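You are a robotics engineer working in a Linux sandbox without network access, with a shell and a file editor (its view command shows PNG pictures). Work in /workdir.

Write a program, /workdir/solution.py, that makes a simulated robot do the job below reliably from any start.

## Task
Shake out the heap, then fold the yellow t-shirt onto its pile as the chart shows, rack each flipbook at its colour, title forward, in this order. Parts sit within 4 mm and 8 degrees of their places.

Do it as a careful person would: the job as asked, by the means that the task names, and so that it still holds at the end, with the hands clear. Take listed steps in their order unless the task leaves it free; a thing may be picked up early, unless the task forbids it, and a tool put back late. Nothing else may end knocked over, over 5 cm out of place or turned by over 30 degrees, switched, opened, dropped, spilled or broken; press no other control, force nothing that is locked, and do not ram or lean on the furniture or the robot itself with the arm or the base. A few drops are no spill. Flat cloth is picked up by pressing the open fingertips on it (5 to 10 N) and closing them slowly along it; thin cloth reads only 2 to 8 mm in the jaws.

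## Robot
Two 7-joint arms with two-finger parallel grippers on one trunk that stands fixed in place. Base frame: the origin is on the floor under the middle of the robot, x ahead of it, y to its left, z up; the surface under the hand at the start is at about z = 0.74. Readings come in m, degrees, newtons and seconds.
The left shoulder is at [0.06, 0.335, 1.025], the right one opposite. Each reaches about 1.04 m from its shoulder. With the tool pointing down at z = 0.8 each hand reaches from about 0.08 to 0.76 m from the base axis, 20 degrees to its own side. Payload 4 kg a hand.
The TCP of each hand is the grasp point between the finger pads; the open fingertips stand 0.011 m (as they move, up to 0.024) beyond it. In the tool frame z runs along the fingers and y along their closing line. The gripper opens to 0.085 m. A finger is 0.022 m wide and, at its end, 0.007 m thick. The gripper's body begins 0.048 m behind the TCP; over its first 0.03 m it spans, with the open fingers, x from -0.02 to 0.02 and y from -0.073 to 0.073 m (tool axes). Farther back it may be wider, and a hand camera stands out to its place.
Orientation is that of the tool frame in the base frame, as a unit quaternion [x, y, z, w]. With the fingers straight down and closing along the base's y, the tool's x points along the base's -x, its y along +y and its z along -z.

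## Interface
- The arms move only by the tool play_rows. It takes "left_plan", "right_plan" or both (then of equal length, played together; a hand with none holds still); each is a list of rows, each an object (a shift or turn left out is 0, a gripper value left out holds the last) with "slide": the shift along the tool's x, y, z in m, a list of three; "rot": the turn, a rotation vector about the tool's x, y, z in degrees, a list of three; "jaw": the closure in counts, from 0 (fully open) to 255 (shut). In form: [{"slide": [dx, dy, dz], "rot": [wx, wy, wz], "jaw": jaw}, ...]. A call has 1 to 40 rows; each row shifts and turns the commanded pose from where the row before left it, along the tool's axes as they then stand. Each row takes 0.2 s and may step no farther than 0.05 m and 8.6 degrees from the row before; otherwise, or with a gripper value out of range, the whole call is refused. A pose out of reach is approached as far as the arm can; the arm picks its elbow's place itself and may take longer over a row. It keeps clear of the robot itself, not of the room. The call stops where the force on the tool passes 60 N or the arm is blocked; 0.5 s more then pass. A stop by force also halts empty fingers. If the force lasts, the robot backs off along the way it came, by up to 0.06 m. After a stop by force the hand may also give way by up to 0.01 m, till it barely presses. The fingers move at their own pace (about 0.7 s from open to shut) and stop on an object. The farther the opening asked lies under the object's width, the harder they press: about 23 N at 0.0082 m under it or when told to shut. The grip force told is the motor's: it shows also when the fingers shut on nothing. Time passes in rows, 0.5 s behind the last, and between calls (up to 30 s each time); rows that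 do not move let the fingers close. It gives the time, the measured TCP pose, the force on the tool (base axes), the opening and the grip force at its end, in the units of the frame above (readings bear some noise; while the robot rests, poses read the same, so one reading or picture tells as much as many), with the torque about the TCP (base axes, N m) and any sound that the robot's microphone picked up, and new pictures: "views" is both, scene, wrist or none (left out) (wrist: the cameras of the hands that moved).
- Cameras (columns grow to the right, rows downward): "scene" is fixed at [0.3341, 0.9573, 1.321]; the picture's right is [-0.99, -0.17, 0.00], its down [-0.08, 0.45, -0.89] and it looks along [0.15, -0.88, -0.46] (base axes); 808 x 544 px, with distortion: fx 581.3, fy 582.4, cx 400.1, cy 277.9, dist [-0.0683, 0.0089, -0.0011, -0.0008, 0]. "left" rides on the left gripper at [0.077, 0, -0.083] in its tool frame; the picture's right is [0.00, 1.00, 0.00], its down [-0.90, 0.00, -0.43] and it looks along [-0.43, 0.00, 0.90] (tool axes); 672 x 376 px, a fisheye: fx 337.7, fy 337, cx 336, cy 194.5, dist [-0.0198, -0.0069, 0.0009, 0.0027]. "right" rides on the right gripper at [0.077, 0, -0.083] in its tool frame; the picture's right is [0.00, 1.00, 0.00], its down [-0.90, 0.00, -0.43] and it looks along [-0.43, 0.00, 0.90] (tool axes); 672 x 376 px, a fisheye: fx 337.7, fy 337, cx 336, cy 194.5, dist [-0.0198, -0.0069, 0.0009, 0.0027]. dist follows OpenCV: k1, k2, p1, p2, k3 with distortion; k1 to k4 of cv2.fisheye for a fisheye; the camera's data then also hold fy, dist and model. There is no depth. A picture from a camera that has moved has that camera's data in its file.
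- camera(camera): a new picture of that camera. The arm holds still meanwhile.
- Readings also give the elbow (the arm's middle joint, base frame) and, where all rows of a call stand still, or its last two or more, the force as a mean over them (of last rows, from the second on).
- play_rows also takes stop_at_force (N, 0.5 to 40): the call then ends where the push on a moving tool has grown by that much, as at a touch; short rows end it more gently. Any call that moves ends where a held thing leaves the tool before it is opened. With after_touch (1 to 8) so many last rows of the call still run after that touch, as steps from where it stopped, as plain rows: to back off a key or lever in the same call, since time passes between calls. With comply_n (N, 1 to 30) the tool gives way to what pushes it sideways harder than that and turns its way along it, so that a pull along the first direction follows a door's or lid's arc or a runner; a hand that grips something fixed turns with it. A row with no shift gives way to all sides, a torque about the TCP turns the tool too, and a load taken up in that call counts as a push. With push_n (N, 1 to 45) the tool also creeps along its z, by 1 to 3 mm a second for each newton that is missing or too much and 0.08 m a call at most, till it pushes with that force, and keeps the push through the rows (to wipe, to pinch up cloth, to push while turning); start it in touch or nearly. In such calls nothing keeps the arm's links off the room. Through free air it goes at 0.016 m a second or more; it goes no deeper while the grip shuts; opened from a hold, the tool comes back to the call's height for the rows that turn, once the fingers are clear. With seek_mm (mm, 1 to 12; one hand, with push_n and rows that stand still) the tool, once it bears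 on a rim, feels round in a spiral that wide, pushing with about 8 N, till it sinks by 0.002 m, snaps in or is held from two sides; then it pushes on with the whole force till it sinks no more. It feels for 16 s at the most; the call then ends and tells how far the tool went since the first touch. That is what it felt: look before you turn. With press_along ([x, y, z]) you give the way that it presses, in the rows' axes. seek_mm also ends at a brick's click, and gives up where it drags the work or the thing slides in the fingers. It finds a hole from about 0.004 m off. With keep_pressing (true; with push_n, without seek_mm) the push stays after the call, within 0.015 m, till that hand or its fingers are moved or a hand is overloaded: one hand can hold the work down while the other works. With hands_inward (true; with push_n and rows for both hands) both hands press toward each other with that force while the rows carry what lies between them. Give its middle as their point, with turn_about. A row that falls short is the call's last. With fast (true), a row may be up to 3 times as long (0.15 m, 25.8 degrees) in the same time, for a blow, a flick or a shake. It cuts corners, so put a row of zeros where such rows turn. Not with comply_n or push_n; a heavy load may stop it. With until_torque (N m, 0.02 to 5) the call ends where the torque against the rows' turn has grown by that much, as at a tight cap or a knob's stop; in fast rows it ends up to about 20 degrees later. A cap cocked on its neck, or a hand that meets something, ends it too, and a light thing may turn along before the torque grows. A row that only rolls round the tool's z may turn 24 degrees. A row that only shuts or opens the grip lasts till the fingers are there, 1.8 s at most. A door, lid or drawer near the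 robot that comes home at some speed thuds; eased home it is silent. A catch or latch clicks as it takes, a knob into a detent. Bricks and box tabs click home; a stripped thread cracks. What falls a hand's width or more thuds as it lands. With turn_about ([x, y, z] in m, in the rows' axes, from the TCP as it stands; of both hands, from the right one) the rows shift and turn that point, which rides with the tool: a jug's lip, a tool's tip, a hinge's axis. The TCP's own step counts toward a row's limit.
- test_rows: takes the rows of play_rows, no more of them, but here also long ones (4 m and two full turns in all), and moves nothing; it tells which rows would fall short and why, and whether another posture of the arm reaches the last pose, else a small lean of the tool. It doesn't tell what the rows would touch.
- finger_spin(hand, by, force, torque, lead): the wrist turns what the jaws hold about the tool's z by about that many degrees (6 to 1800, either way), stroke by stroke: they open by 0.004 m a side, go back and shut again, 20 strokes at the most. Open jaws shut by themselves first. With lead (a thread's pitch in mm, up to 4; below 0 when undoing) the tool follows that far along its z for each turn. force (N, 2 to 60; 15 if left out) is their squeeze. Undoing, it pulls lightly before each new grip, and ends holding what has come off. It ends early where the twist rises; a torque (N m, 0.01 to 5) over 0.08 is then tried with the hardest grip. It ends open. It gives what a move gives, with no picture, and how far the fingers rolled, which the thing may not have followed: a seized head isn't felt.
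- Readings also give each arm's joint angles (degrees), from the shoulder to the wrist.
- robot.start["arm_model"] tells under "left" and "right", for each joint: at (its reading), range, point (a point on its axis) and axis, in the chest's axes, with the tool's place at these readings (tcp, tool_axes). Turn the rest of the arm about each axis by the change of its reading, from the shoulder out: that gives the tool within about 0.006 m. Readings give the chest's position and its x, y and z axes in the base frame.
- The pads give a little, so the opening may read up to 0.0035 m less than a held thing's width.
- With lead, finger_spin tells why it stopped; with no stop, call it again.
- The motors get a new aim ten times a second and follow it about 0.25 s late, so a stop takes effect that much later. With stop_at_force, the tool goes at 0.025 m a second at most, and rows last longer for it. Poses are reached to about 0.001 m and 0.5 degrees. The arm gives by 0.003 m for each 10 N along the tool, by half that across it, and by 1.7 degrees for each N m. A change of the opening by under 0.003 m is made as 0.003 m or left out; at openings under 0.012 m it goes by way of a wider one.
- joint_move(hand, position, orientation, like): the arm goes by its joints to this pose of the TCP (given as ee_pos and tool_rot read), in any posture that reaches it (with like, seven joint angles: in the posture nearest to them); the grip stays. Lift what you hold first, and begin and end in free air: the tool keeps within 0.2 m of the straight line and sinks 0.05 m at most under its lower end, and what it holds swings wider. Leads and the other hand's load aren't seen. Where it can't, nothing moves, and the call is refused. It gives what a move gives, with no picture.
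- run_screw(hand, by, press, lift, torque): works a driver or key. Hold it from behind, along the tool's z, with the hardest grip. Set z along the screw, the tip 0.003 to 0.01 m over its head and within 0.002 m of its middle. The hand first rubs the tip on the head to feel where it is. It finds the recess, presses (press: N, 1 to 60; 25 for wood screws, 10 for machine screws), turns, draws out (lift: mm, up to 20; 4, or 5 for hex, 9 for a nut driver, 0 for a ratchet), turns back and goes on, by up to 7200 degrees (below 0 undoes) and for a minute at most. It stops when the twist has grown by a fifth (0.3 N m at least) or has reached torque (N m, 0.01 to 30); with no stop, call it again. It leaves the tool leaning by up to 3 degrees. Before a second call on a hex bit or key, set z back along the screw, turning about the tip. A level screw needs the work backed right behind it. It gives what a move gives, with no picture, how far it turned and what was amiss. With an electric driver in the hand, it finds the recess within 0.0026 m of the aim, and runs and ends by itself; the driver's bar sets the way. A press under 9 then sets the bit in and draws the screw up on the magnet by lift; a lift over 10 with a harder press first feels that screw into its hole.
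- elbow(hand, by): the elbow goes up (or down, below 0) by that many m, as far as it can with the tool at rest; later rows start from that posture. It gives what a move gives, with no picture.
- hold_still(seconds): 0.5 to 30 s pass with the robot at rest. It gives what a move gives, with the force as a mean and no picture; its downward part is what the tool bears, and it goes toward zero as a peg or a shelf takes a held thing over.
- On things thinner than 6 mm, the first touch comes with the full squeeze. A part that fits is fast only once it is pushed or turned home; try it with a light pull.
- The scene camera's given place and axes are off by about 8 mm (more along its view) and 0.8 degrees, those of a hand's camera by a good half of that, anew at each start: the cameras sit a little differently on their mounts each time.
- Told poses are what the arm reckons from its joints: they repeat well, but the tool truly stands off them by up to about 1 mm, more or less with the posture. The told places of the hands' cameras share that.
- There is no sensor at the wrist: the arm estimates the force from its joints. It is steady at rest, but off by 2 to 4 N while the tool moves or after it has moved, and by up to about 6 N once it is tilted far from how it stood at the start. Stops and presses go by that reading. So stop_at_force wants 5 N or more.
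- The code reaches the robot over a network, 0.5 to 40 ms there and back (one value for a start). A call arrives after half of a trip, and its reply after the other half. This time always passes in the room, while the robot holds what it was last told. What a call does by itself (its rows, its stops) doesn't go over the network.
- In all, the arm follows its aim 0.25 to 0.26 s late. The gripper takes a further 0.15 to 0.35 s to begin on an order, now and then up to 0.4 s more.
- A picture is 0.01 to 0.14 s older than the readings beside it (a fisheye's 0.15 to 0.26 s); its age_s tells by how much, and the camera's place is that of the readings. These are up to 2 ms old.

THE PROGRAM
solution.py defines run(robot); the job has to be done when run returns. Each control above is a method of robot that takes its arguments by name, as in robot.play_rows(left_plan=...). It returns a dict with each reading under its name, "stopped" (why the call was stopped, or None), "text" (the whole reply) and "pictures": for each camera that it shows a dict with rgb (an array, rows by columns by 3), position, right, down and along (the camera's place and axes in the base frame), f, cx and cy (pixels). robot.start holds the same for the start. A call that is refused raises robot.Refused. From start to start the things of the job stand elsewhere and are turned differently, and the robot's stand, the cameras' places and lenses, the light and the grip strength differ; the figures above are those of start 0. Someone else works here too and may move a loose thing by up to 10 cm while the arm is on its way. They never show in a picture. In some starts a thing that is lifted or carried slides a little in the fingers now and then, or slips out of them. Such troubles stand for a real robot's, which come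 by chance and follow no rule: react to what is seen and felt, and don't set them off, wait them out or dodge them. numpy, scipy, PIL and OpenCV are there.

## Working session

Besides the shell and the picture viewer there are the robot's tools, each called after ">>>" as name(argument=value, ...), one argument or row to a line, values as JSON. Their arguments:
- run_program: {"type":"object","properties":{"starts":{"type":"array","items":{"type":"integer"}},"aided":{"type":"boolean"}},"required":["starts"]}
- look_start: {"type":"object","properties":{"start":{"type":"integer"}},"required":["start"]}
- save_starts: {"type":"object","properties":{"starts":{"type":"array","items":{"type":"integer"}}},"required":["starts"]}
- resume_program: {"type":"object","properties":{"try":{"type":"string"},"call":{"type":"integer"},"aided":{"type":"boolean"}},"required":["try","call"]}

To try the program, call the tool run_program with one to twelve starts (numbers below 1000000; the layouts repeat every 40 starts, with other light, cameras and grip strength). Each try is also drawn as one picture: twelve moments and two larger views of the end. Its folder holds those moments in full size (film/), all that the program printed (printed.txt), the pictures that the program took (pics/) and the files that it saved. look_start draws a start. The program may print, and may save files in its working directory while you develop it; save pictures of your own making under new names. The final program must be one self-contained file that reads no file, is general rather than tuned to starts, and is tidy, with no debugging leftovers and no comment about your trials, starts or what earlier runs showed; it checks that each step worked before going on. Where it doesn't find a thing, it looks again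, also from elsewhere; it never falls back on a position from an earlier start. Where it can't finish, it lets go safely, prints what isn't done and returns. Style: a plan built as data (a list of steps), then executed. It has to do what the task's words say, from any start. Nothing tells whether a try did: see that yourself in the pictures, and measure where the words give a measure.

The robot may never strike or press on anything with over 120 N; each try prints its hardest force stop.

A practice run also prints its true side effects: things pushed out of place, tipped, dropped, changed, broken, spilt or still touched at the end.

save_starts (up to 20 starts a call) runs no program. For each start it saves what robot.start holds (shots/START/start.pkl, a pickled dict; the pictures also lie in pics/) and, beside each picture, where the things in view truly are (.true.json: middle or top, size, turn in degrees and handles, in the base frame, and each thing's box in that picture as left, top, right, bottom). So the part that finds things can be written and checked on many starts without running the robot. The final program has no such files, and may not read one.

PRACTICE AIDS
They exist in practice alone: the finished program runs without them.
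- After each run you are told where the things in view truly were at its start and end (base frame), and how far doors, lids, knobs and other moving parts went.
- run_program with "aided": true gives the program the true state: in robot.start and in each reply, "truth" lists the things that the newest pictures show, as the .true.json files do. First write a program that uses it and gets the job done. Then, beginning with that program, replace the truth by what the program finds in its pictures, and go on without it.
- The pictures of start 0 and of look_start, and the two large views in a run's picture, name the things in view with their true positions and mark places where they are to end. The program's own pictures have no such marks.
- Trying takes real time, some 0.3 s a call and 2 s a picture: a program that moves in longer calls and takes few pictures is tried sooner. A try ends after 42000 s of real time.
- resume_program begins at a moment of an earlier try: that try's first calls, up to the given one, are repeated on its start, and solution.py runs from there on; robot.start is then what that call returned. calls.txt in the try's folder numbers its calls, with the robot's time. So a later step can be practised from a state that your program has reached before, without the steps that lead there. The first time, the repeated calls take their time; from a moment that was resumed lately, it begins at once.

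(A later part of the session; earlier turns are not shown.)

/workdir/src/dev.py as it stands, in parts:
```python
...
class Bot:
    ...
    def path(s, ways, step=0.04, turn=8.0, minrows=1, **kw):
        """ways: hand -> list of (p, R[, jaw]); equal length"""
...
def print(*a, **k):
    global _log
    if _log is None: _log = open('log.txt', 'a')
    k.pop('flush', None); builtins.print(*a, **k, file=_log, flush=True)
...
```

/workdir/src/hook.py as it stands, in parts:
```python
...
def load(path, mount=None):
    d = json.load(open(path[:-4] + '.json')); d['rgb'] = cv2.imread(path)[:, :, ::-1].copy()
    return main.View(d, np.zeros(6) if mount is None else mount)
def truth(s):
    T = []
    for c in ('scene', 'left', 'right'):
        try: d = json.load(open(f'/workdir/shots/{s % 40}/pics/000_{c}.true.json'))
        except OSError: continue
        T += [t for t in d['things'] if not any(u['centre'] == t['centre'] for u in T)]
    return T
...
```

>>> run_program(
  starts=[51,61,77,64,74,54,98,99,100,101,102,103],
  aided=true,
)

```text
start 51: the program ran to its end; ended at 236 s after 148 calls; force stops 0; side effects: none; picture: runs/027_start51/film.png
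truly, at the start (base frame, m): yellow t-shirt middle [0.74, -0.439, 0.774], its own corners (two of the hem, then the upper outer ends) [[0.809, -0.435, 0.742], [0.753, -0.438, 0.741], [0.706, -0.347, 0.741], [0.804, -0.518, 0.745]], the middle of its top edge [0.648, -0.439, 0.742], 21% lying open; pocket flipbook middle [0.365, 0.213, 0.801], turned -90.0 degrees; pocket flipbook middle [0.42, 0.297, 0.801], turned -90.0 degrees; pocket flipbook middle [0.31, 0.213, 0.801], turned -90.0 degrees; pocket flipbook middle [0.42, 0.213, 0.801], turned -90.0 degrees; pocket flipbook middle [0.31, 0.297, 0.801], turned -90.0 degrees; pocket flipbook middle [0.365, 0.297, 0.801], turned -90.0 degrees; sales rack board middle [0.445, 0.255, 0.75], turned -90.0 degrees; sales rack middle [0.533, 0.255, 0.781], turned -90.0 degrees
truly, at the end (base frame, m): yellow t-shirt middle [0.74, -0.439, 0.774], its own corners (two of the hem, then the upper outer ends) [[0.809, -0.435, 0.742], [0.753, -0.438, 0.741], [0.706, -0.347, 0.741], [0.804, -0.518, 0.745]], the middle of its top edge [0.648, -0.439, 0.742], 21% lying open; pocket flipbook middle [0.498, 0.293, 0.809], turned -90.0 degrees; pocket flipbook middle [0.497, 0.217, 0.809], turned -90.0 degrees; pocket flipbook middle [0.541, 0.294, 0.829], turned -89.0 degrees; pocket flipbook middle [0.542, 0.216, 0.829], turned -90.0 degrees; pocket flipbook middle [0.585, 0.293, 0.849], turned -90.0 degrees; pocket flipbook middle [0.585, 0.217, 0.849], turned -90.0 degrees; sales rack middle [0.533, 0.255, 0.781], turned -90.0 degrees; sales rack board middle [0.445, 0.255, 0.75], turned -90.0 degrees; folded yellow t-shirt middle [0.412, -0.494, 0.78], turned -90.0 degrees; folded yellow t-shirt middle [0.422, -0.491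, 0.759], turned -93.0 degrees; shirt pile board middle [0.417, -0.49, 0.744], turned -91.0 degrees

start 61: the program ran to its end; ended at 274 s after 186 calls; force stops 0; side effects: none; picture: runs/027_start61/film.png
truly, at the start (base frame, m): yellow t-shirt middle [0.714, -0.437, 0.774], its own corners (two of the hem, then the upper outer ends) [[0.78, -0.417, 0.742], [0.726, -0.432, 0.741], [0.659, -0.356, 0.741], [0.795, -0.498, 0.745]], the middle of its top edge [0.625, -0.459, 0.742], 21% lying open; pocket flipbook middle [0.315, 0.163, 0.801], turned -90.0 degrees; pocket flipbook middle [0.37, 0.247, 0.801], turned -90.0 degrees; pocket flipbook middle [0.26, 0.163, 0.801], turned -90.0 degrees; pocket flipbook middle [0.37, 0.163, 0.801], turned -90.0 degrees; pocket flipbook middle [0.26, 0.247, 0.801], turned -90.0 degrees; pocket flipbook middle [0.315, 0.247, 0.801], turned -90.0 degrees; sales rack middle [0.483, 0.205, 0.781], turned -90.0 degrees; sales rack board middle [0.395, 0.205, 0.75], turned -90.0 degrees; folded yellow t-shirt middle [0.37, -0.462, 0.78], turned -89.0 degrees; folded yellow t-shirt middle [0.38, -0.458, 0.759], turned -92.0 degrees; shirt pile board middle [0.375, -0.457, 0.744], turned -90.0 degrees; folding chart middle [0.87, -0.026, 0.873], turned -75.0 degrees
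truly, at the end (base frame, m): yellow t-shirt middle [0.714, -0.437, 0.774], its own corners (two of the hem, then the upper outer ends) [[0.78, -0.417, 0.742], [0.726, -0.432, 0.741], [0.659, -0.356, 0.741], [0.795, -0.498, 0.745]], the middle of its top edge [0.625, -0.459, 0.742], 21% lying open; pocket flipbook middle [0.447, 0.244, 0.809], turned -90.0 degrees; pocket flipbook middle [0.447, 0.166, 0.809], turned -89.0 degrees; pocket flipbook middle [0.491, 0.243, 0.829], turned -89.0 degrees; pocket flipbook middle [0.491, 0.168, 0.829], turned -90.0 degrees; pocket flipbook middle [0.26, 0.247, 0.801], turned -90.0 degrees; pocket flipbook middle [0.535, 0.168, 0.849], turned -89.0 degrees; sales rack middle [0.483, 0.205, 0.781], turned -90.0 degrees; sales rack board middle [0.395, 0.205, 0.75], turned -90.0 degrees; folded yellow t-shirt middle [0.37, -0.462, 0.78], turned -89.0 degrees; folded yellow t-shirt middle [0.38, -0.458, 0.759], turned -92.0 degrees; shirt pile board middle [0.375, -0.457, 0.744], turned -90.0 degrees

start 77: the program ran to its end; ended at 209 s after 129 calls; force stops 0; side effects: none; picture: runs/027_start77/film.png
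truly, at the start (base frame, m): yellow t-shirt middle [0.724, 0.074, 0.774], its own corners (two of the hem, then the upper outer ends) [[0.79, 0.093, 0.742], [0.736, 0.078, 0.741], [0.671, 0.157, 0.741], [0.803, 0.012, 0.745]], the middle of its top edge [0.634, 0.054, 0.742], 21% lying open; pocket flipbook middle [0.315, 0.663, 0.801], turned -90.0 degrees; pocket flipbook middle [0.37, 0.747, 0.801], turned -90.0 degrees; pocket flipbook middle [0.26, 0.663, 0.801], turned -90.0 degrees; pocket flipbook middle [0.37, 0.663, 0.801], turned -90.0 degrees; pocket flipbook middle [0.26, 0.747, 0.801], turned -90.0 degrees; pocket flipbook middle [0.315, 0.747, 0.801], turned -90.0 degrees; folded yellow t-shirt middle [0.37, 0.005, 0.78], turned -91.0 degrees; folded yellow t-shirt middle [0.38, 0.007, 0.759], turned -93.0 degrees; shirt pile board middle [0.376, 0.01, 0.744], turned -92.0 degrees; sales rack board middle [0.395, 0.705, 0.75], turned -90.0 degrees; sales rack middle [0.483, 0.705, 0.781], turned -90.0 degrees
truly, at the end (base frame, m): yellow t-shirt middle [0.724, 0.074, 0.774], its own corners (two of the hem, then the upper outer ends) [[0.79, 0.093, 0.742], [0.736, 0.078, 0.741], [0.671, 0.157, 0.741], [0.803, 0.012, 0.745]], the middle of its top edge [0.634, 0.054, 0.742], 21% lying open; pocket flipbook middle [0.447, 0.744, 0.809], turned -90.0 degrees; pocket flipbook middle [0.447, 0.668, 0.809], turned -90.0 degrees; pocket flipbook middle [0.491, 0.744, 0.829], turned -90.0 degrees; pocket flipbook middle [0.491, 0.668, 0.829], turned -90.0 degrees; pocket flipbook middle [0.534, 0.744, 0.849], turned -90.0 degrees; pocket flipbook middle [0.534, 0.667, 0.849], turned -90.0 degrees; sales rack middle [0.483, 0.705, 0.781], turned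 -90.0 degrees; folded yellow t-shirt middle [0.37, 0.005, 0.78], turned -91.0 degrees; sales rack board middle [0.395, 0.705, 0.75], turned -90.0 degrees; folded yellow t-shirt middle [0.38, 0.007, 0.759], turned -93.0 degrees; shirt pile board middle [0.376, 0.01, 0.744], turned -92.0 degrees

start 64: the program ran to its end; ended at 228 s after 140 calls; force stops 0; side effects: none; picture: runs/027_start64/film.png
truly, at the start (base frame, m): yellow t-shirt middle [0.697, -0.028, 0.774], its own corners (two of the hem, then the upper outer ends) [[0.764, -0.01, 0.742], [0.71, -0.024, 0.741], [0.646, 0.056, 0.741], [0.776, -0.092, 0.745]], the middle of its top edge [0.608, -0.046, 0.742], 21% lying open; pocket flipbook middle [0.315, 0.563, 0.801], turned -90.0 degrees; pocket flipbook middle [0.37, 0.647, 0.801], turned -90.0 degrees; pocket flipbook middle [0.26, 0.563, 0.801], turned -90.0 degrees; pocket flipbook middle [0.37, 0.563, 0.801], turned -90.0 degrees; pocket flipbook middle [0.26, 0.647, 0.801], turned -90.0 degrees; pocket flipbook middle [0.315, 0.647, 0.801], turned -90.0 degrees; folded yellow t-shirt middle [0.355, -0.078, 0.78], turned -91.0 degrees; folded yellow t-shirt middle [0.365, -0.076, 0.759], turned -93.0 degrees; shirt pile board middle [0.361, -0.073, 0.744], turned -92.0 degrees; sales rack board middle [0.395, 0.605, 0.75], turned -90.0 degrees
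truly, at the end (base frame, m): yellow t-shirt middle [0.697, -0.028, 0.774], its own corners (two of the hem, then the upper outer ends) [[0.764, -0.01, 0.742], [0.71, -0.024, 0.741], [0.646, 0.056, 0.741], [0.776, -0.092, 0.745]], the middle of its top edge [0.608, -0.046, 0.742], 21% lying open; pocket flipbook middle [0.448, 0.642, 0.809], turned -90.0 degrees; pocket flipbook middle [0.448, 0.567, 0.809], turned -90.0 degrees; pocket flipbook middle [0.491, 0.643, 0.829], turned -89.0 degrees; pocket flipbook middle [0.491, 0.567, 0.829], turned -90.0 degrees; pocket flipbook middle [0.535, 0.643, 0.849], turned -90.0 degrees; pocket flipbook middle [0.535, 0.566, 0.849], turned -90.0 degrees; sales rack middle [0.483, 0.605, 0.781], turned -90.0 degrees; sales rack board middle [0.395, 0.605, 0.75], turned -90.0 degrees; folded yellow t-shirt middle [0.355, -0.078, 0.78], turned -91.0 degrees; folded yellow t-shirt middle [0.365, -0.076, 0.759], turned -93.0 degrees; shirt pile board middle [0.361, -0.073, 0.744], turned -92.0 degrees

start 74: the program ran to its end; ended at 235 s after 143 calls; force stops 0; side effects: none; picture: runs/027_start74/film.png
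truly, at the start (base frame, m): yellow t-shirt middle [0.71, -0.452, 0.774], its own corners (two of the hem, then the upper outer ends) [[0.78, -0.449, 0.742], [0.724, -0.45, 0.741], [0.68, -0.359, 0.741], [0.772, -0.532, 0.745]], the middle of its top edge [0.619, -0.449, 0.742], 21% lying open; pocket flipbook middle [0.365, 0.113, 0.801], turned -90.0 degrees; pocket flipbook middle [0.42, 0.197, 0.801], turned -90.0 degrees; pocket flipbook middle [0.31, 0.113, 0.801], turned -90.0 degrees; pocket flipbook middle [0.42, 0.113, 0.801], turned -90.0 degrees; pocket flipbook middle [0.31, 0.197, 0.801], turned -90.0 degrees; pocket flipbook middle [0.365, 0.197, 0.801], turned -90.0 degrees; sales rack middle [0.533, 0.155, 0.781], turned -90.0 degrees; sales rack board middle [0.445, 0.155, 0.75], turned -90.0 degrees
truly, at the end (base frame, m): yellow t-shirt middle [0.71, -0.452, 0.774], its own corners (two of the hem, then the upper outer ends) [[0.78, -0.449, 0.742], [0.724, -0.45, 0.741], [0.68, -0.359, 0.741], [0.772, -0.532, 0.745]], the middle of its top edge [0.619, -0.449, 0.742], 21% lying open; pocket flipbook middle [0.498, 0.193, 0.809], turned -90.0 degrees; pocket flipbook middle [0.498, 0.117, 0.809], turned -90.0 degrees; pocket flipbook middle [0.542, 0.192, 0.829], turned -90.0 degrees; pocket flipbook middle [0.542, 0.116, 0.829], turned -90.0 degrees; pocket flipbook middle [0.586, 0.193, 0.849], turned -90.0 degrees; pocket flipbook middle [0.586, 0.116, 0.849], turned -91.0 degrees; sales rack middle [0.533, 0.155, 0.781], turned -90.0 degrees; sales rack board middle [0.445, 0.155, 0.75], turned -90.0 degrees; folded yellow t-shirt middle [0.436, -0.595, 0.78], turned -88.0 degrees; folded yellow t-shirt middle [0.446, -0.59, 0.759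], turned -90.0 degrees; shirt pile board middle [0.441, -0.59, 0.744], turned -89.0 degrees

start 54: the program ran to its end; ended at 224 s after 139 calls; force stops 0; side effects: none; picture: runs/027_start54/film.png
truly, at the start (base frame, m): yellow t-shirt middle [0.88, -0.28, 0.774], its own corners (two of the hem, then the upper outer ends) [[0.948, -0.266, 0.742], [0.893, -0.276, 0.741], [0.834, -0.193, 0.741], [0.955, -0.348, 0.745]], the middle of its top edge [0.79, -0.292, 0.742], 21% lying open; pocket flipbook middle [0.465, 0.313, 0.801], turned -90.0 degrees; pocket flipbook middle [0.52, 0.397, 0.801], turned -90.0 degrees; pocket flipbook middle [0.41, 0.313, 0.801], turned -90.0 degrees; pocket flipbook middle [0.52, 0.313, 0.801], turned -90.0 degrees; pocket flipbook middle [0.41, 0.397, 0.801], turned -90.0 degrees; pocket flipbook middle [0.465, 0.397, 0.801], turned -90.0 degrees; sales rack board middle [0.545, 0.355, 0.75], turned -90.0 degrees; folded yellow t-shirt middle [0.523, -0.345, 0.78], turned -92.0 degrees; sales rack middle [0.633, 0.355, 0.781], turned -90.0 degrees; folded yellow t-shirt middle [0.533, -0.344, 0.759], turned -94.0 degrees; shirt pile board middle [0.528, -0.341, 0.744], turned -93.0 degrees
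truly, at the end (base frame, m): yellow t-shirt middle [0.88, -0.28, 0.774], its own corners (two of the hem, then the upper outer ends) [[0.948, -0.266, 0.742], [0.893, -0.276, 0.741], [0.834, -0.193, 0.741], [0.955, -0.348, 0.745]], the middle of its top edge [0.79, -0.292, 0.742], 21% lying open; pocket flipbook middle [0.597, 0.393, 0.809], turned -90.0 degrees; pocket flipbook middle [0.596, 0.318, 0.809], turned -90.0 degrees; pocket flipbook middle [0.641, 0.393, 0.829], turned -90.0 degrees; pocket flipbook middle [0.641, 0.317, 0.829], turned -90.0 degrees; pocket flipbook middle [0.684, 0.394, 0.849], turned -90.0 degrees; pocket flipbook middle [0.685, 0.317, 0.849], turned -90.0 degrees; sales rack middle [0.633, 0.355, 0.781], turned -90.0 degrees; sales rack board middle [0.545, 0.355, 0.75], turned -90.0 degrees; folded yellow t-shirt middle [0.523, -0.345, 0.78], turned -92.0 degrees; folded yellow t-shirt middle [0.533, -0.344, 0.759], turned -94.0 degrees; shirt pile board middle [0.528, -0.341, 0.744], turned -93.0 degrees; folding chart middle [0.992, 0.216, 0.873], turned -109.0 degrees

start 98: the program ran to its end; ended at 219 s after 130 calls; force stops 0; side effects: none; picture: runs/027_start98/film.png
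truly, at the start (base frame, m): yellow t-shirt middle [0.791, -0.638, 0.774], its own corners (two of the hem, then the upper outer ends) [[0.858, -0.656, 0.742], [0.804, -0.641, 0.741], [0.788, -0.54, 0.741], [0.828, -0.732, 0.745]], the middle of its top edge [0.704, -0.61, 0.742], 21% lying open; pocket flipbook middle [0.415, -0.037, 0.801], turned -90.0 degrees; pocket flipbook middle [0.47, 0.047, 0.801], turned -90.0 degrees; pocket flipbook middle [0.36, -0.037, 0.801], turned -90.0 degrees; pocket flipbook middle [0.47, -0.037, 0.801], turned -90.0 degrees; pocket flipbook middle [0.36, 0.047, 0.801], turned -90.0 degrees; pocket flipbook middle [0.415, 0.047, 0.801], turned -90.0 degrees; sales rack middle [0.583, 0.005, 0.781], turned -90.0 degrees; sales rack board middle [0.495, 0.005, 0.75], turned -90.0 degrees; folded yellow t-shirt middle [0.484, -0.701, 0.78], turned -99.0 degrees; folded yellow t-shirt middle [0.493, -0.704, 0.759], turned -102.0 degrees; shirt pile board middle [0.489, -0.697, 0.744], turned -101.0 degrees
truly, at the end (base frame, m): yellow t-shirt middle [0.791, -0.638, 0.774], its own corners (two of the hem, then the upper outer ends) [[0.858, -0.656, 0.742], [0.804, -0.641, 0.741], [0.788, -0.54, 0.741], [0.828, -0.732, 0.745]], the middle of its top edge [0.704, -0.61, 0.742], 21% lying open; pocket flipbook middle [0.548, 0.044, 0.809], turned -90.0 degrees; pocket flipbook middle [0.548, -0.032, 0.809], turned -90.0 degrees; pocket flipbook middle [0.591, 0.043, 0.829], turned -90.0 degrees; pocket flipbook middle [0.591, -0.033, 0.829], turned -90.0 degrees; pocket flipbook middle [0.635, 0.044, 0.849], turned -90.0 degrees; pocket flipbook middle [0.636, -0.033, 0.849], turned -90.0 degrees; sales rack middle [0.583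, 0.005, 0.781], turned -90.0 degrees; sales rack board middle [0.495, 0.005, 0.75], turned -90.0 degrees; folded yellow t-shirt middle [0.484, -0.701, 0.78], turned -99.0 degrees; folded yellow t-shirt middle [0.493, -0.704, 0.759], turned -102.0 degrees; shirt pile board middle [0.489, -0.697, 0.744], turned -101.0 degrees

start 99: the program ran to its end; ended at 218 s after 132 calls; force stops 0; side effects: none; picture: runs/027_start99/film.png
truly, at the start (base frame, m): yellow t-shirt middle [0.85, -0.476, 0.774], its own corners (two of the hem, then the upper outer ends) [[0.919, -0.485, 0.742], [0.863, -0.477, 0.741], [0.834, -0.379, 0.741], [0.899, -0.565, 0.745]], the middle of its top edge [0.76, -0.459, 0.742], 21% lying open; pocket flipbook middle [0.465, 0.163, 0.801], turned -90.0 degrees; pocket flipbook middle [0.52, 0.247, 0.801], turned -90.0 degrees; pocket flipbook middle [0.41, 0.163, 0.801], turned -90.0 degrees; pocket flipbook middle [0.52, 0.163, 0.801], turned -90.0 degrees; pocket flipbook middle [0.41, 0.247, 0.801], turned -90.0 degrees; pocket flipbook middle [0.465, 0.247, 0.801], turned -90.0 degrees; sales rack board middle [0.545, 0.205, 0.75], turned -90.0 degrees; folded yellow t-shirt middle [0.536, -0.508, 0.78], turned -96.0 degrees; folded yellow t-shirt middle [0.546, -0.511, 0.759], turned -99.0 degrees; sales rack middle [0.633, 0.205, 0.781], turned -90.0 degrees; shirt pile board middle [0.542, -0.504, 0.744], turned -97.0 degrees
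truly, at the end (base frame, m): yellow t-shirt middle [0.85, -0.476, 0.774], its own corners (two of the hem, then the upper outer ends) [[0.919, -0.485, 0.742], [0.863, -0.477, 0.741], [0.834, -0.379, 0.741], [0.899, -0.565, 0.745]], the middle of its top edge [0.76, -0.459, 0.742], 21% lying open; pocket flipbook middle [0.596, 0.244, 0.809], turned -90.0 degrees; pocket flipbook middle [0.595, 0.167, 0.809], turned -90.0 degrees; pocket flipbook middle [0.639, 0.244, 0.829], turned -90.0 degrees; pocket flipbook middle [0.64, 0.168, 0.829], turned -90.0 degrees; pocket flipbook middle [0.684, 0.242, 0.849], turned -90.0 degrees; pocket flipbook middle [0.683, 0.168, 0.849], turned -91.0 degrees; sales rack middle [0.632, 0.205, 0.781], turned -90.0 degrees; sales rack board middle [0.544, 0.205, 0.75], turned -90.0 degrees; folded yellow t-shirt middle [0.536, -0.508, 0.78], turned -96.0 degrees; folded yellow t-shirt middle [0.546, -0.511, 0.759], turned -99.0 degrees; shirt pile board middle [0.542, -0.504, 0.744], turned -97.0 degrees

start 100: the program ran to its end; ended at 210 s after 130 calls; force stops 0; side effects: none; picture: runs/027_start100/film.png
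truly, at the start (base frame, m): yellow t-shirt middle [0.916, -0.438, 0.774], its own corners (two of the hem, then the upper outer ends) [[0.98, -0.411, 0.742], [0.928, -0.432, 0.741], [0.853, -0.363, 0.741], [1.004, -0.49, 0.745]], the middle of its top edge [0.831, -0.47, 0.742], 21% lying open; pocket flipbook middle [0.515, 0.163, 0.801], turned -90.0 degrees; pocket flipbook middle [0.57, 0.247, 0.801], turned -90.0 degrees; pocket flipbook middle [0.46, 0.163, 0.801], turned -90.0 degrees; pocket flipbook middle [0.57, 0.163, 0.801], turned -90.0 degrees; pocket flipbook middle [0.46, 0.247, 0.801], turned -90.0 degrees; pocket flipbook middle [0.515, 0.247, 0.801], turned -90.0 degrees; sales rack board middle [0.595, 0.205, 0.75], turned -90.0 degrees; sales rack middle [0.683, 0.205, 0.781], turned -90.0 degrees
truly, at the end (base frame, m): yellow t-shirt middle [0.916, -0.438, 0.774], its own corners (two of the hem, then the upper outer ends) [[0.98, -0.411, 0.742], [0.928, -0.432, 0.741], [0.853, -0.363, 0.741], [1.004, -0.49, 0.745]], the middle of its top edge [0.831, -0.47, 0.742], 21% lying open; pocket flipbook middle [0.646, 0.244, 0.809], turned -90.0 degrees; pocket flipbook middle [0.646, 0.167, 0.809], turned -89.0 degrees; pocket flipbook middle [0.69, 0.244, 0.829], turned -90.0 degrees; pocket flipbook middle [0.69, 0.167, 0.829], turned -90.0 degrees; pocket flipbook middle [0.734, 0.243, 0.849], turned -90.0 degrees; pocket flipbook middle [0.735, 0.167, 0.849], turned -90.0 degrees; sales rack middle [0.683, 0.205, 0.781], turned -90.0 degrees; sales rack board middle [0.595, 0.205, 0.75], turned -90.0 degrees; folded yellow t-shirt middle [0.614, -0.504, 0.78], turned -87.0 degrees; folded yellow t-shirt middle [0.625, -0.499, 0.759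], turned -90.0 degrees; shirt pile board middle [0.619, -0.499, 0.744], turned -88.0 degrees

start 101: the program ran to its end; ended at 297 s after 205 calls; force stops 0; side effects: none; picture: runs/027_start101/film.png
truly, at the start (base frame, m): yellow t-shirt middle [0.714, -0.437, 0.774], its own corners (two of the hem, then the upper outer ends) [[0.78, -0.416, 0.742], [0.726, -0.432, 0.741], [0.659, -0.355, 0.741], [0.795, -0.497, 0.745]], the middle of its top edge [0.625, -0.459, 0.742], 21% lying open; pocket flipbook middle [0.315, 0.163, 0.801], turned -90.0 degrees; pocket flipbook middle [0.37, 0.247, 0.801], turned -90.0 degrees; pocket flipbook middle [0.26, 0.163, 0.801], turned -90.0 degrees; pocket flipbook middle [0.37, 0.163, 0.801], turned -90.0 degrees; pocket flipbook middle [0.26, 0.247, 0.801], turned -90.0 degrees; pocket flipbook middle [0.315, 0.247, 0.801], turned -90.0 degrees; sales rack middle [0.483, 0.205, 0.781], turned -90.0 degrees; sales rack board middle [0.395, 0.205, 0.75], turned -90.0 degrees; folded yellow t-shirt middle [0.37, -0.462, 0.78], turned -89.0 degrees; folded yellow t-shirt middle [0.38, -0.458, 0.759], turned -92.0 degrees
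truly, at the end (base frame, m): yellow t-shirt middle [0.714, -0.437, 0.774], its own corners (two of the hem, then the upper outer ends) [[0.78, -0.416, 0.742], [0.726, -0.432, 0.741], [0.659, -0.355, 0.741], [0.795, -0.497, 0.745]], the middle of its top edge [0.625, -0.459, 0.742], 21% lying open; pocket flipbook middle [0.447, 0.244, 0.809], turned -90.0 degrees; pocket flipbook middle [0.446, 0.168, 0.809], turned -90.0 degrees; pocket flipbook middle [0.491, 0.244, 0.829], turned -90.0 degrees; pocket flipbook middle [0.491, 0.168, 0.829], turned -90.0 degrees; pocket flipbook middle [0.26, 0.247, 0.801], turned -90.0 degrees; pocket flipbook middle [0.535, 0.168, 0.849], turned -90.0 degrees; sales rack middle [0.483, 0.206, 0.781], turned -90.0 degrees; sales rack board middle [0.395, 0.205, 0.75], turned -90.0 degrees; folded yellow t-shirt middle [0.37, -0.462, 0.78], turned -89.0 degrees; folded yellow t-shirt middle [0.38, -0.458, 0.759], turned -92.0 degrees; shirt pile board middle [0.375, -0.457, 0.744], turned -90.0 degrees

start 102: the program ran to its end; ended at 217 s after 137 calls; force stops 0; side effects: none; picture: runs/027_start102/film.png
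truly, at the start (base frame, m): yellow t-shirt middle [0.782, -0.336, 0.774], its own corners (two of the hem, then the upper outer ends) [[0.85, -0.327, 0.742], [0.795, -0.334, 0.741], [0.742, -0.246, 0.741], [0.851, -0.41, 0.745]], the middle of its top edge [0.69, -0.342, 0.742], 21% lying open; pocket flipbook middle [0.415, 0.313, 0.801], turned -90.0 degrees; pocket flipbook middle [0.47, 0.397, 0.801], turned -90.0 degrees; pocket flipbook middle [0.36, 0.313, 0.801], turned -90.0 degrees; pocket flipbook middle [0.47, 0.313, 0.801], turned -90.0 degrees; pocket flipbook middle [0.36, 0.397, 0.801], turned -90.0 degrees; pocket flipbook middle [0.415, 0.397, 0.801], turned -90.0 degrees; folded yellow t-shirt middle [0.484, -0.311, 0.78], turned -78.0 degrees; folded yellow t-shirt middle [0.495, -0.298, 0.759], turned -81.0 degrees; sales rack board middle [0.495, 0.355, 0.75], turned -90.0 degrees; shirt pile board middle [0.488, -0.305, 0.744], turned -79.0 degrees; sales rack middle [0.583, 0.355, 0.781], turned -90.0 degrees
truly, at the end (base frame, m): yellow t-shirt middle [0.782, -0.336, 0.774], its own corners (two of the hem, then the upper outer ends) [[0.85, -0.327, 0.742], [0.795, -0.334, 0.741], [0.742, -0.246, 0.741], [0.851, -0.41, 0.745]], the middle of its top edge [0.69, -0.342, 0.742], 21% lying open; pocket flipbook middle [0.547, 0.393, 0.809], turned -90.0 degrees; pocket flipbook middle [0.547, 0.317, 0.809], turned -90.0 degrees; pocket flipbook middle [0.591, 0.393, 0.829], turned -90.0 degrees; pocket flipbook middle [0.591, 0.318, 0.829], turned -90.0 degrees; pocket flipbook middle [0.635, 0.392, 0.849], turned -90.0 degrees; pocket flipbook middle [0.634, 0.317, 0.849], turned -90.0 degrees; sales rack middle [0.583, 0.355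, 0.781], turned -90.0 degrees; sales rack board middle [0.495, 0.355, 0.75], turned -90.0 degrees; folded yellow t-shirt middle [0.484, -0.311, 0.78], turned -78.0 degrees; folded yellow t-shirt middle [0.495, -0.298, 0.759], turned -81.0 degrees; shirt pile board middle [0.488, -0.305, 0.744], turned -79.0 degrees

start 103: the program ran to its end; ended at 291 s after 207 calls; force stops 0; side effects: none; picture: runs/027_start103/film.png
truly, at the start (base frame, m): yellow t-shirt middle [0.84, -0.329, 0.774], its own corners (two of the hem, then the upper outer ends) [[0.905, -0.353, 0.742], [0.852, -0.333, 0.741], [0.846, -0.232, 0.741], [0.868, -0.427, 0.745]], the middle of its top edge [0.756, -0.293, 0.742], 21% lying open; pocket flipbook middle [0.415, 0.263, 0.801], turned -90.0 degrees; pocket flipbook middle [0.47, 0.347, 0.801], turned -90.0 degrees; pocket flipbook middle [0.36, 0.263, 0.801], turned -90.0 degrees; pocket flipbook middle [0.47, 0.263, 0.801], turned -90.0 degrees; pocket flipbook middle [0.36, 0.347, 0.801], turned -90.0 degrees; pocket flipbook middle [0.415, 0.347, 0.801], turned -90.0 degrees; sales rack board middle [0.495, 0.305, 0.75], turned -90.0 degrees; sales rack middle [0.583, 0.305, 0.781], turned -90.0 degrees; folded yellow t-shirt middle [0.508, -0.384, 0.78], turned -90.0 degrees; folded yellow t-shirt middle [0.518, -0.381, 0.759], turned -92.0 degrees; shirt pile board middle [0.514, -0.379, 0.744], turned -91.0 degrees
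truly, at the end (base frame, m): yellow t-shirt middle [0.84, -0.329, 0.774], its own corners (two of the hem, then the upper outer ends) [[0.905, -0.353, 0.742], [0.852, -0.333, 0.741], [0.846, -0.232, 0.741], [0.868, -0.427, 0.745]], the middle of its top edge [0.756, -0.293, 0.742], 21% lying open; pocket flipbook middle [0.551, 0.342, 0.809], turned -90.0 degrees; pocket flipbook middle [0.547, 0.267, 0.809], turned -90.0 degrees; pocket flipbook middle [0.59, 0.343, 0.829], turned -90.0 degrees; pocket flipbook middle [0.591, 0.267, 0.829], turned -90.0 degrees; pocket flipbook middle [0.516, 0.344, 0.797], turned -90.0 degrees; pocket flipbook middle [0.634, 0.268, 0.849], turned -90.0 degrees; sales rack middle [0.583, 0.305, 0.781], turned -90.0 degrees; sales rack board middle [0.495, 0.305, 0.75], turned -90.0 degrees; folded yellow t-shirt middle [0.508, -0.384, 0.78], turned -90.0 degrees; folded yellow t-shirt middle [0.518, -0.381, 0.759], turned -92.0 degrees; shirt pile board middle [0.514, -0.379, 0.744], turned -91.0 degrees
```

```bash
cd /workdir; for s in 51 61 77 64 74 54 98 99 100 101 102 103; do echo "== $s $(grep RACK runs/027_start$s/log.txt) $(grep UNDONE runs/027_start$s/log.txt)"; grep "^short\|^Trouble\|^PIVOT\|^held" runs/027_start$s/log.txt | awk '/^held/{printf "H(%s %s) ", $2 $3, $4; next} /^short/{printf "s(%s,%s:%.1f) ", $2,$3,$4*1000; next} {printf "\n  %s\n", substr($0,1,110)}'; echo; done
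```

```text
== 51 RACK [-0.0011  0.0006 -0.75  ] 0.48841213099366243 UNDONE []
H([-9.30.0975 -0.0006]) s(0,0:1.9) 
  PIVOT 0.02
H([-17.50.0855 -0.0008]) s(0,0:6.3) s(0,0:6.4) H([-18.650.09 -0.0006]) s(0,1.7:15.1) H([-18.650.083 -0.0016]) s(0,-1.7:8.5) s(0,-1.7:8.1) H([-19.50.0905 -0.0008]) s(2.5,0:0.6) H([-8.850.0905 0.) s(0,0:2.4) 
  PIVOT -0.02
H([2.5 0.092) s(0,0:0.5) 
  PIVOT 0.03
H([-25.0.0895 -0.0008]) s(0,0:2.7) H([-7.50.0885 -0.0008]) s(0,0:4.0) s(0,0:3.8) 
== 61 RACK [-0.0003  0.0025 -0.75  ] 0.4292316584377398 UNDONE ['rack the book of pocket 5', 'check the rack']
H([-8.30.09 -0.0022]) s(0,0:2.3) H([-8.150.089 -0.0016]) s(0,0:2.5) H([-8.50.09 -0.0022]) s(0,0:1.7) H([-8.70.0875 -0.0016]) s(0,0:4.1) s(0,0:3.4) 
  Trouble at 'rack the book of pocket 5': the left hand fell short of its place

  Trouble at 'rack the book of pocket 5': the left hand fell short of its place

  Trouble at 'rack the book of pocket 5': the left hand fell short of its place

  Trouble at 'rack the book of pocket 5': the left hand fell short of its place
H([-8.20.092 -0.0028]) s(0,0:3.1) s(0,0:3.0) 
  Trouble at 'check the rack': 1 of the pockets lack their books

  Trouble at 'check the rack': 1 of the pockets lack their books

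== 77 RACK [-0.0005  0.0018 -0.75  ] 0.21443029727211815 UNDONE []
H([-8.0.09 -0.0006]) s(0,0:1.9) H([-7.350.0895 -0.0006]) s(0,0:2.4) H([-7.50.089 -0.0002]) s(0,0:2.9) H([-7.0.0885 -0.001) s(0,0:3.8) s(0,0:3.7) H([-7.650.0885 -0.0002]) s(0,0:3.5) s(0,0:3.5) H([-7.0.089 -0.0014]) s(0,0:3.8) s(0,0:3.7) 
== 64 RACK [-0.0006 -0.0003 -0.75  ] -0.09610981487492905 UNDONE []
H([-8.450.0915 -0.0002]) s(0,0:13.9) H([-8.350.0905 -0.0004]) s(0,1.7:15.1) H([-8.50.091 -0.0004]) s(0,-1.7:0.9) H([-8.50.0915 -0.0004]) s(0,0:1.1) H([-8.350.0925 -0.0006]) s(0,0:0.1) H([-7.30.0895 -0.0006]) s(0,0:2.1) H([-8.50.093 -0.0002]) s(0,0:-0.4) H([-7.80.0895 -0.0008]) s(0,0:2.0) 
== 74 RACK [ 0.0017 -0.0006 -0.75  ] -0.2938825298891429 UNDONE []
H([-9.050.091 0.0004]) s(0,0:0.7) H([-8.50.0905 -0.0006]) s(0,0:1.5) H([-8.350.09 0.0004]) s(0,0:2.9) H([-9.0.0915 0.0002]) s(0,0:0.4) 
  Trouble at 'rack the book of pocket 5': stopped in row 4 (left hand): the held thing left the tool; the comman
H([-8.150.0935 0.0008]) s(0,0:3.4) s(0,0:3.4) H([-8.350.093 0.) s(0,0:2.0) 
== 54 RACK [-0.0019  0.0011 -0.75  ] 0.12799037313533485 UNDONE []
H([-8.30.092 -0.0002]) s(0,0:0.2) 
  PIVOT 0.02
H([-17.650.085 -0.001]) s(0,0:6.2) s(0,0:6.0) H([-16.80.0875 -0.0014]) s(0,1.7:3.8) s(0,1.7:3.6) H([-8.20.0905 -0.0008]) s(0,0:2.2) 
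  PIVOT -0.02
H([2.65 0.092) s(0,0:0.7) 
  PIVOT 0.03
H([-24.50.088 -0.0008]) s(0,0:3.0) s(0,0:3.0) H([-7.20.089 -0.0014]) s(0,0:3.0) s(0,0:2.9) 
== 98 RACK [-0.0009 -0.0007 -0.75  ] -0.2099535467316069 UNDONE []
H([-8.650.092 0.0012]) s(0,0:0.0) H([-7.70.0885 0.001) s(0,0:3.5) s(0,0:3.4) H([-7.850.089 0.0008]) s(0,0:2.9) H([-7.20.0885 0.0004]) s(0,0:3.4) s(0,0:3.4) H([-8.150.0895 0.0008]) s(0,0:3.1) s(0,0:2.8) H([-9.30.09 0.0004]) s(0,0:1.7) 
== 99 RACK [-0.0005 -0.0001 -0.75  ] -0.134275639714285 UNDONE []
H([-7.850.0905 0.0008]) s(0,0:1.7) 
  PIVOT 0.02
H([-16.80.0875 0.0004]) s(0,0:5.0) s(0,0:5.0) H([-6.70.088 0.0006]) s(0,0:4.8) s(0,0:4.8) 
  PIVOT -0.02
H([0.90.0915 0.0004]) s(0,0:0.1) 
  PIVOT 0.03
H([-21.950.0885 -0.0004]) s(0,0:2.8) H([-7.850.0905 0.0002]) s(0,0:1.5) 
== 100 RACK [ 0.0007  0.0005 -0.75  ] 0.4106231807126257 UNDONE []
H([-7.0.0905 0.0004]) s(0,0:1.6) H([-7.350.09 0.) s(0,0:2.0) H([-7.350.0885 0.0002]) s(0,0:3.4) s(0,0:3.4) H([-6.850.089 0.0002]) s(0,0:3.4) s(0,0:3.4) H([-7.150.0885 0.0002]) s(0,0:3.7) s(0,0:3.7) H([-10.850.091 0.) s(0,0:2.1) 
== 101 RACK [-0.0006  0.0005 -0.75  ] 0.003062147177968831 UNDONE ['rack the book of pocket 5', 'check the rack']
H([-8.30.09 0.0002]) s(0,0:2.1) H([-7.150.0925 0.) s(0,0:1.8) H([-8.0.089 0.0004]) s(0,0:7.1) s(0,0:6.9) H([-8.650.0945 0.) s(0,1.7:1.5) H([-7.650.0905 0.) s(0,0:1.6) 
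  Trouble at 'rack the book of pocket 5': the left hand fell short of its place

  Trouble at 'rack the book of pocket 5': the left hand fell short of its place

  Trouble at 'rack the book of pocket 5': the left hand fell short of its place

  Trouble at 'rack the book of pocket 5': the left hand fell short of its place

  Trouble at 'rack the book of pocket 6': stopped in row 4 (left hand): the held thing left the tool; the comman
H([-8.30.091 0.0004]) s(0,0:0.9) 
  Trouble at 'check the rack': 1 of the pockets lack their books

  Trouble at 'check the rack': 1 of the pockets lack their books

== 102 RACK [-0.0009 -0.001  -0.75  ] 0.045907984309016055 UNDONE []
H([-7.150.09 0.0006]) s(0,0:2.3) 
  PIVOT 0.02
H([-18.650.0865 0.0004]) s(0,0:5.2) s(0,0:4.7) H([-7.80.0885 0.001) s(0,0:3.4) s(0,0:3.4) 
  PIVOT -0.02
H([3.750.092 0.0004]) s(0,0:14.3) H([3.50.094 0.0008]) s(0,1.7:-1.7) 
  PIVOT 0.03
H([-25.850.0915 -0.0004]) s(0,0:-0.1) H([-8.0.091 0.0012]) s(0,0:1.2) 
== 103 RACK [-0.0007 -0.0003 -0.75  ] 1.1366093024063968 UNDONE ['rack the book of pocket 5', 'check the rack']
H([-8.850.0905 0.0008]) s(0,0:8.8) s(0,0:8.7) H([-9.650.097 0.0008]) s(0,1.7:17.6) H([-9.850.0965 0.0008]) s(0,-1.7:2.5) H([-8.50.09 0.0008]) s(0,0:2.1) H([-8.30.09 0.001]) s(0,0:2.5) H([-8.0.091 0.0008]) s(0,0:1.7) 
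  Trouble at 'rack the book of pocket 5': stopped in row 13 (left hand): the held thing left the tool; the comma

  Trouble at 'rack the book of pocket 5': the book is not to be seen

  Trouble at 'rack the book of pocket 5': the book is not to be seen

  Trouble at 'rack the book of pocket 5': the book is not to be seen
H([-7.550.09 0.0006]) s(0,0:2.8) 
  Trouble at 'check the rack': 1 of the pockets lack their books

  Trouble at 'check the rack': 1 of the pockets lack their books
```

```bash
cd /workdir; grep -n -B6 -A2 "fell short" runs/027_start61/log.txt | grep -v "TRUTH\|BOOKS" | head -10 | cut -c1-200; echo; grep -n -B8 -A16 "row 13" runs/027_start103/log.txt | grep -v "TRUTH" | cut -c1-330 | head -34; grep "^dots" runs/027_start*/log.txt | awk 'NR%2==0' | cut -c1-150; ls -la --time-style=full-iso runs/027_start103/log.txt runs/027_start51/log.txt; ls runs/027_start103/pics | grep png | tr '\n' ' '
```

```text
205-98 joint_move  call<travel<carry_book<rack_book<execute t 172.4 real 7  
206-       l [0.2611 0.2497 0.9413] F [0.8, -1.1, -1.1] op 0.0851 0.0 q [30, -10, 3, 137, 6, 46, -31]
207-99 play_rows  call<follow<carry_book<rack_book<execute t 174.8 real 6  
208-       l [0.26   0.2504 0.881 ] F [0.9, 2.2, -0.9] op 0.0692 0.1 q [29, -1, 2, 146, 8, 28, -34]
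209-100 play_rows  call<follow<move<carry_book<rack_book t 175.5 real 2  {'left hand out of reach, approached as far as the arm can': 'row 1 (row 1: joint 4 at its end (1 is at the shoulder); short by
210-       l [0.2601 0.2503 0.8811] F [1.0, 2.1, -0.9] op 0.0692 0.1 q [29, -1, 2, 146, 8, 28, -34]
211:Trouble at 'rack the book of pocket 5': the left hand fell short of its place
212-101 play_rows  call<jaws<jaws2<let_go<execute t 176.7 real 2  
213-       l [0.2601 0.2503 0.8811] F [1.0, 2.1, -0.8] op 0.0825 0.0 q [29, -1, 2, 146, 8, 28, -34]
--

229-108 joint_move  call<travel<carry_book<rack_book<execute t 171.8 real 4  
230-       l [0.3606 0.3466 0.941 ] F [1.5, -1.4, 0.3] op 0.0853 0.1 q [5, 2, 9, 127, -1, 43, 4]
231-109 play_rows  call<follow<carry_book<rack_book<execute t 172.9 real 4  
232-       l [0.3593 0.3458 0.8811] F [2.9, -2.3, -0.5] op 0.0693 0.1 q [4, 9, 9, 134, -4, 29, 7]
233-110 play_rows  call<follow<move<carry_book<rack_book t 175.0 real 5  
234-       l [0.3588 0.3452 0.8406] F [2.0, -0.2, 1.0] op 0.0693 0.0 q [2, 16, 7, 138, -8, 19, 11]
235-111 play_rows  call<jaws<jaws2<carry_book<rack_book t 176.6 real 5  
236-       l [0.3592 0.346  0.8416] F [0.7, -1.2, 0.2] op 0.056 35.6 q [2, 16, 7, 138, -7, 19, 10]
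237:112 play_rows  call<follow<carry_book<rack_book<execute t 179.7 real 10 stopped in row 13 (left hand): the held thing left the tool; the commanded pose is now the measured one {'heard': 'thud', 'stopped in row 13 (left hand)': 'the held thing left the tool; the commanded pose is now the measured one'}
238-       l [0.5261 0.3437 0.9923] F [0.6, -0.2, 1.4] op 0.0012 1.4 q [5, 19, 9, 95, -4, 59, 4]
239:Trouble at 'rack the book of pocket 5': stopped in row 13 (left hand): the held thing left the tool; the commanded pose is now the measured one
240-113 play_rows  call<jaws<jaws2<let_go<execute t 181.4 real 4  
241-       l [0.5258 0.3438 0.9924] F [2.2, -1.0, -0.3] op 0.0853 0.1 q [5, 19, 9, 95, -4, 59, 4]
242-114 play_rows  call<jaws<jaws2<let_go<execute t 182.1 real 2  
243-       r [ 0.5496 -0.428   1.0644] F [1.7, -1.2, 0.2] op 0.0853 0.0 q [-13, 16, 0, 87, -4, 63, 15]
244-STEP rack the book of pocket 5 114
245-115 joint_move  call<travel<look_down<filled_pockets<rack_book t 184.0 real 3  
246-       l [0.5557 0.3053 1.0027] F [1.5, -0.3, -0.5] op 0.0853 0.0 q [5, 12, 1, 107, 3, 36, -7]
247-116 hold_still  call<settle<look_down<filled_pockets<rack_book t 185.1 real 2  
248-117 camera left call<look<look_down<filled_pockets<rack_book t 185.1 real 2  
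250-       BOOKS [([56, 37, 59], 6, -90.0), ([52, -38, 59], 0, -90.0), ([95, 38, 79], 0, -90.0), ([96, -38, 79], 0, -90.0), ([21, 39, 47], 31, -90.0), ([-80, 42, 51], 0, -90.0)]
251-118 joint_move  call<travel<look_down<find_standing_book<rack_book t 187.3 real 5  
252-       l [0.3851 0.3027 1.0024] F [0.9, 0.3, -0.2] op 0.0853 0.1 q [10, -11, 2, 130, 8, 35, -15]
253-119 hold_still  call<settle<look_down<find_standing_book<rack_book t 188.3 real 2  
254-120 camera left call<look<look_down<find_standing_book<rack_book t 188.3 real 1  
runs/027_start100/log.txt:dots 42 0.1518237404723458 [-0.0051 -0.0021  0.0042  0.0016 -0.0049  0.0005]
runs/027_start101/log.txt:dots 42 0.1756715388491823 [-0.0048  0.0025 -0.0042 -0.0052  0.0009 -0.0002]
runs/027_start102/log.txt:dots 42 0.16459982181605934 [-0.0032 -0.003  -0.0076  0.0027 -0.0006 -0.0012]
runs/027_start103/log.txt:dots 42 0.14405054770128628 [-0.0018  0.0027  0.0025  0.0029  0.0005  0.0005]
runs/027_start51/log.txt:dots 42 0.18846317863247364 [-0.0019  0.0023 -0.0074  0.0023  0.0083 -0.0012]
runs/027_start54/log.txt:dots 42 0.14609719107759161 [-0.0012  0.001  -0.0015  0.0052  0.0052  0.0024]
runs/027_start61/log.txt:dots 42 0.4939761570485009 [-0.0008  0.0019  0.0008 -0.0013  0.0062 -0.0061]
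runs/027_start64/log.txt:dots 42 0.19443851014916938 [ 0.0068 -0.0062 -0.0038  0.0078  0.0039 -0.0071]
runs/027_start74/log.txt:dots 42 0.14877917678625277 [-0.001   0.0051 -0.0048 -0.0059 -0.0028 -0.0053]
runs/027_start77/log.txt:dots 42 0.2223134545618039 [-0.     -0.002  -0.0036 -0.0014  0.0042 -0.0062]
runs/027_start98/log.txt:dots 42 0.19727360143979422 [ 0.0002  0.0046 -0.0026 -0.0056 -0.0014 -0.002 ]
runs/027_start99/log.txt:dots 42 0.22641742867901568 [-0.0001 -0.0015  0.0078 -0.0064 -0.0037 -0.0009]
-rw-r--r-- 1 agent agent 53734 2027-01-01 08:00:12.330588676 +0000 runs/027_start103/log.txt
-rw-r--r-- 1 agent agent 36608 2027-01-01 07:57:14.330596669 +0000 runs/027_start51/log.txt
000_left.png 000_right.png 000_scene.png 004_left.png 009_left.png 013_left.png 017_left.png 021_left.png 024_left.png 028_left.png 032_left.png 035_left.png 044_left.png 051_left.png 057_left.png 066_left.png 069_left.png 078_left.png 086_left.png 090_left.png 098_left.png 106_left.png 110_left.png 118_left.png 126_left.png 129_left.png 141_left.png 144_left.png 147_left.png 151_left.png 154_left.png 160_left.png 163_left.png 166_left.png 169_left.png 173_left.png 178_left.png 181_left.png 185_left.png 188_left.png 191_left.png 197_left.png 200_left.png 208_left.png 215_left.png 221_left.png 224_left.png 227_left.png 230_left.png 233_left.png 236_left.png 
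```

View /workdir/runs/027_start103/film.png

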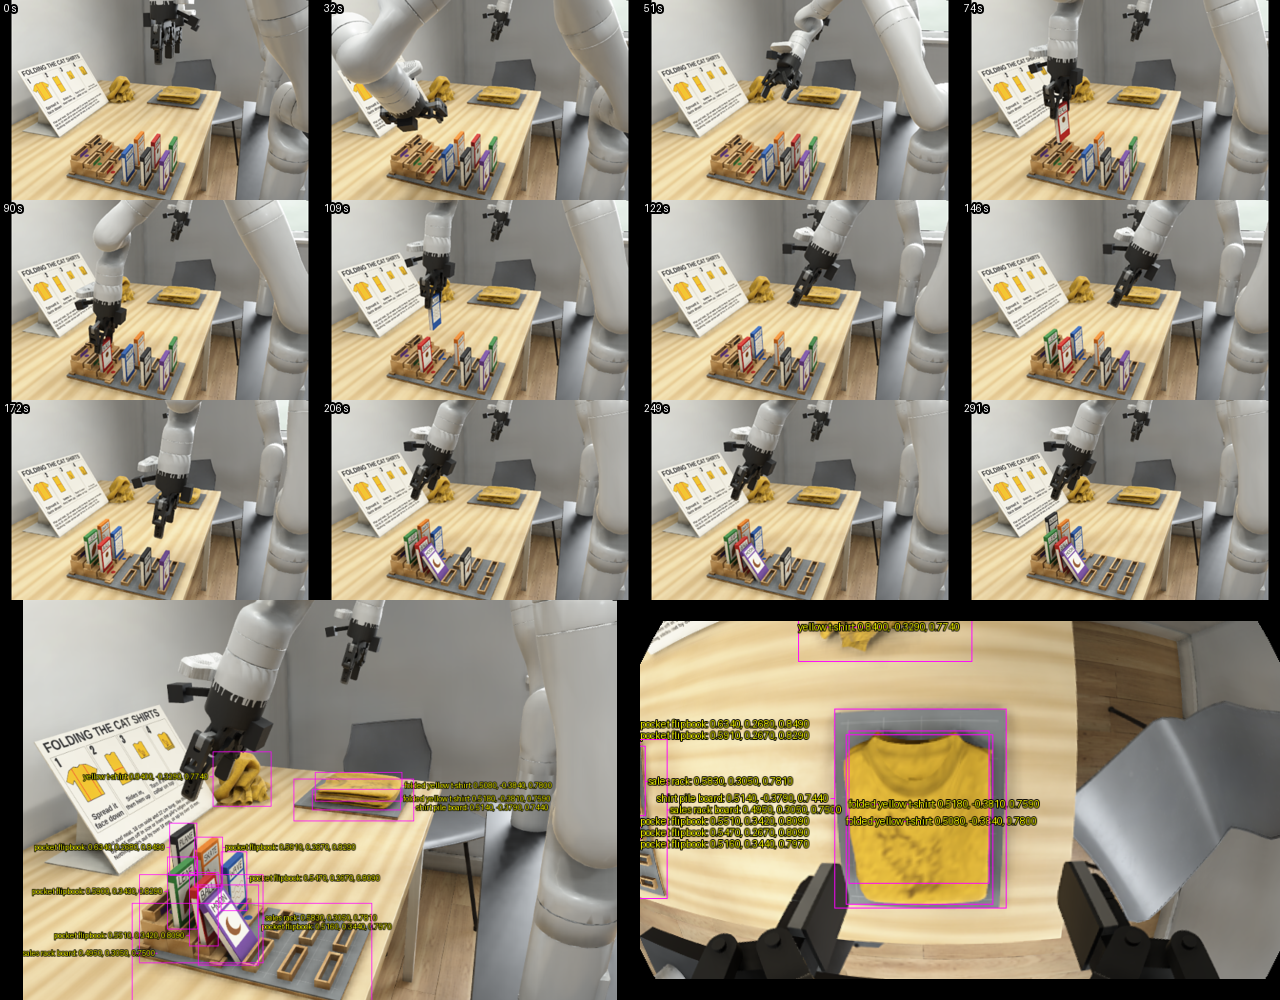

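```bash
cd /workdir; python3 - <<'EOF'
import sys,glob,pickle; sys.path.insert(0,'src')
from hook import *
for r in sorted(glob.glob('runs/027_start*')):
    s=int(r.split('start')[-1]); k=np.array([t for t in truth(s) if t['name']=='sales rack board'][0]['centre'])[:2]+(0.0752,0)
    out=[]
    for f in sorted(glob.glob(r+'/job*.pkl'))[1:8]:
        d=pickle.load(open(f,'rb')); out.append('%5.1f %4.1f %5.2f'%(*(1000*(d['rack'].origin[:2]-k)),d['rack'].heading))
    print(s,' | '.join(out))
EOF
```

```text
100   1.3  1.1  0.26 |   1.1  0.7  0.22 |   1.2  0.6  0.32 |   1.1  0.8  0.24 |   1.1  0.8  0.24 |   0.8  0.6  0.32 |   0.8  0.4  0.44
101   0.3  0.1 -0.25 |  -0.1  0.3 -0.19 |   0.1  0.1 -0.21 |  -0.2  0.2 -0.06 |  -0.7  0.4  0.23 |  -0.7  0.4  0.23 |  -0.4  0.6 -0.05
102  -0.4 -0.6 -0.10 |  -0.2 -0.7 -0.06 |  -0.7 -0.6 -0.13 |  -0.7 -0.6 -0.13 |  -0.8 -0.9  0.22 |  -0.7 -0.9  0.11 |  -0.8 -0.7 -0.06
103   0.4  0.8  0.42 |   0.0  0.3  0.43 |  -0.5  0.2  0.75 |  -0.4 -0.0  0.83 |  -0.5  0.0  0.88 |  -0.6 -0.0  0.73 |  -0.6 -0.0  0.73
51  -1.0  1.1  0.10 |  -1.0  1.3  0.10 |  -1.0  1.3  0.12 |  -1.1  0.8  0.43 |  -1.3  1.1  0.67 |  -1.2  0.8  0.32 |  -1.2  0.9  0.38
54  -1.5  1.0  0.02 |  -1.6  0.8 -0.02 |  -1.5  0.9 -0.10 |  -1.5  0.9 -0.10 |  -2.1  1.2  0.17 |  -2.1  0.9  0.17 |  -2.4  1.0  0.08
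61   0.4  3.0  0.26 |  -0.2  2.5  0.32 |  -0.6  2.5  0.39 |  -0.3  2.3  0.39 |  -0.3  2.5  0.48 |  -0.6  2.2  0.51 |  -0.1  2.7  0.41
64  -0.1  0.1 -0.20 |  -0.1  0.3 -0.28 |  -0.1 -0.5 -0.03 |   0.3 -0.1 -0.02 |   0.3 -0.1 -0.02 |   0.3 -0.1 -0.02 |  -0.4 -0.5  0.08
74   1.7 -0.7 -0.31 |   1.8 -0.3 -0.32 |   2.0 -0.6 -0.33 |   1.8 -0.8 -0.15 |   1.7 -0.6 -0.31 |   1.6 -0.7 -0.23 |   1.9 -0.7 -0.30
77  -0.1  1.7  0.02 |  -0.4  1.9  0.02 |  -0.3  1.8  0.01 |  -0.3  1.8  0.01 |  -0.4  1.9  0.15 |  -0.5  1.7  0.22 |  -0.5  1.9  0.24
98  -0.9 -0.7 -0.25 |  -0.7 -0.2 -0.28 |  -0.8 -0.2 -0.23 |  -1.0 -0.5 -0.21 |  -0.8 -0.5  0.07 |  -0.8 -0.7 -0.08 |  -0.8 -0.5 -0.17
99   0.9  0.1 -0.09 |   1.2  0.3 -0.08 |   0.9  0.1 -0.05 |   0.6 -0.1 -0.20 |   0.2  0.0 -0.02 |  -0.6  0.1 -0.13 |  -0.5 -0.1 -0.18
```

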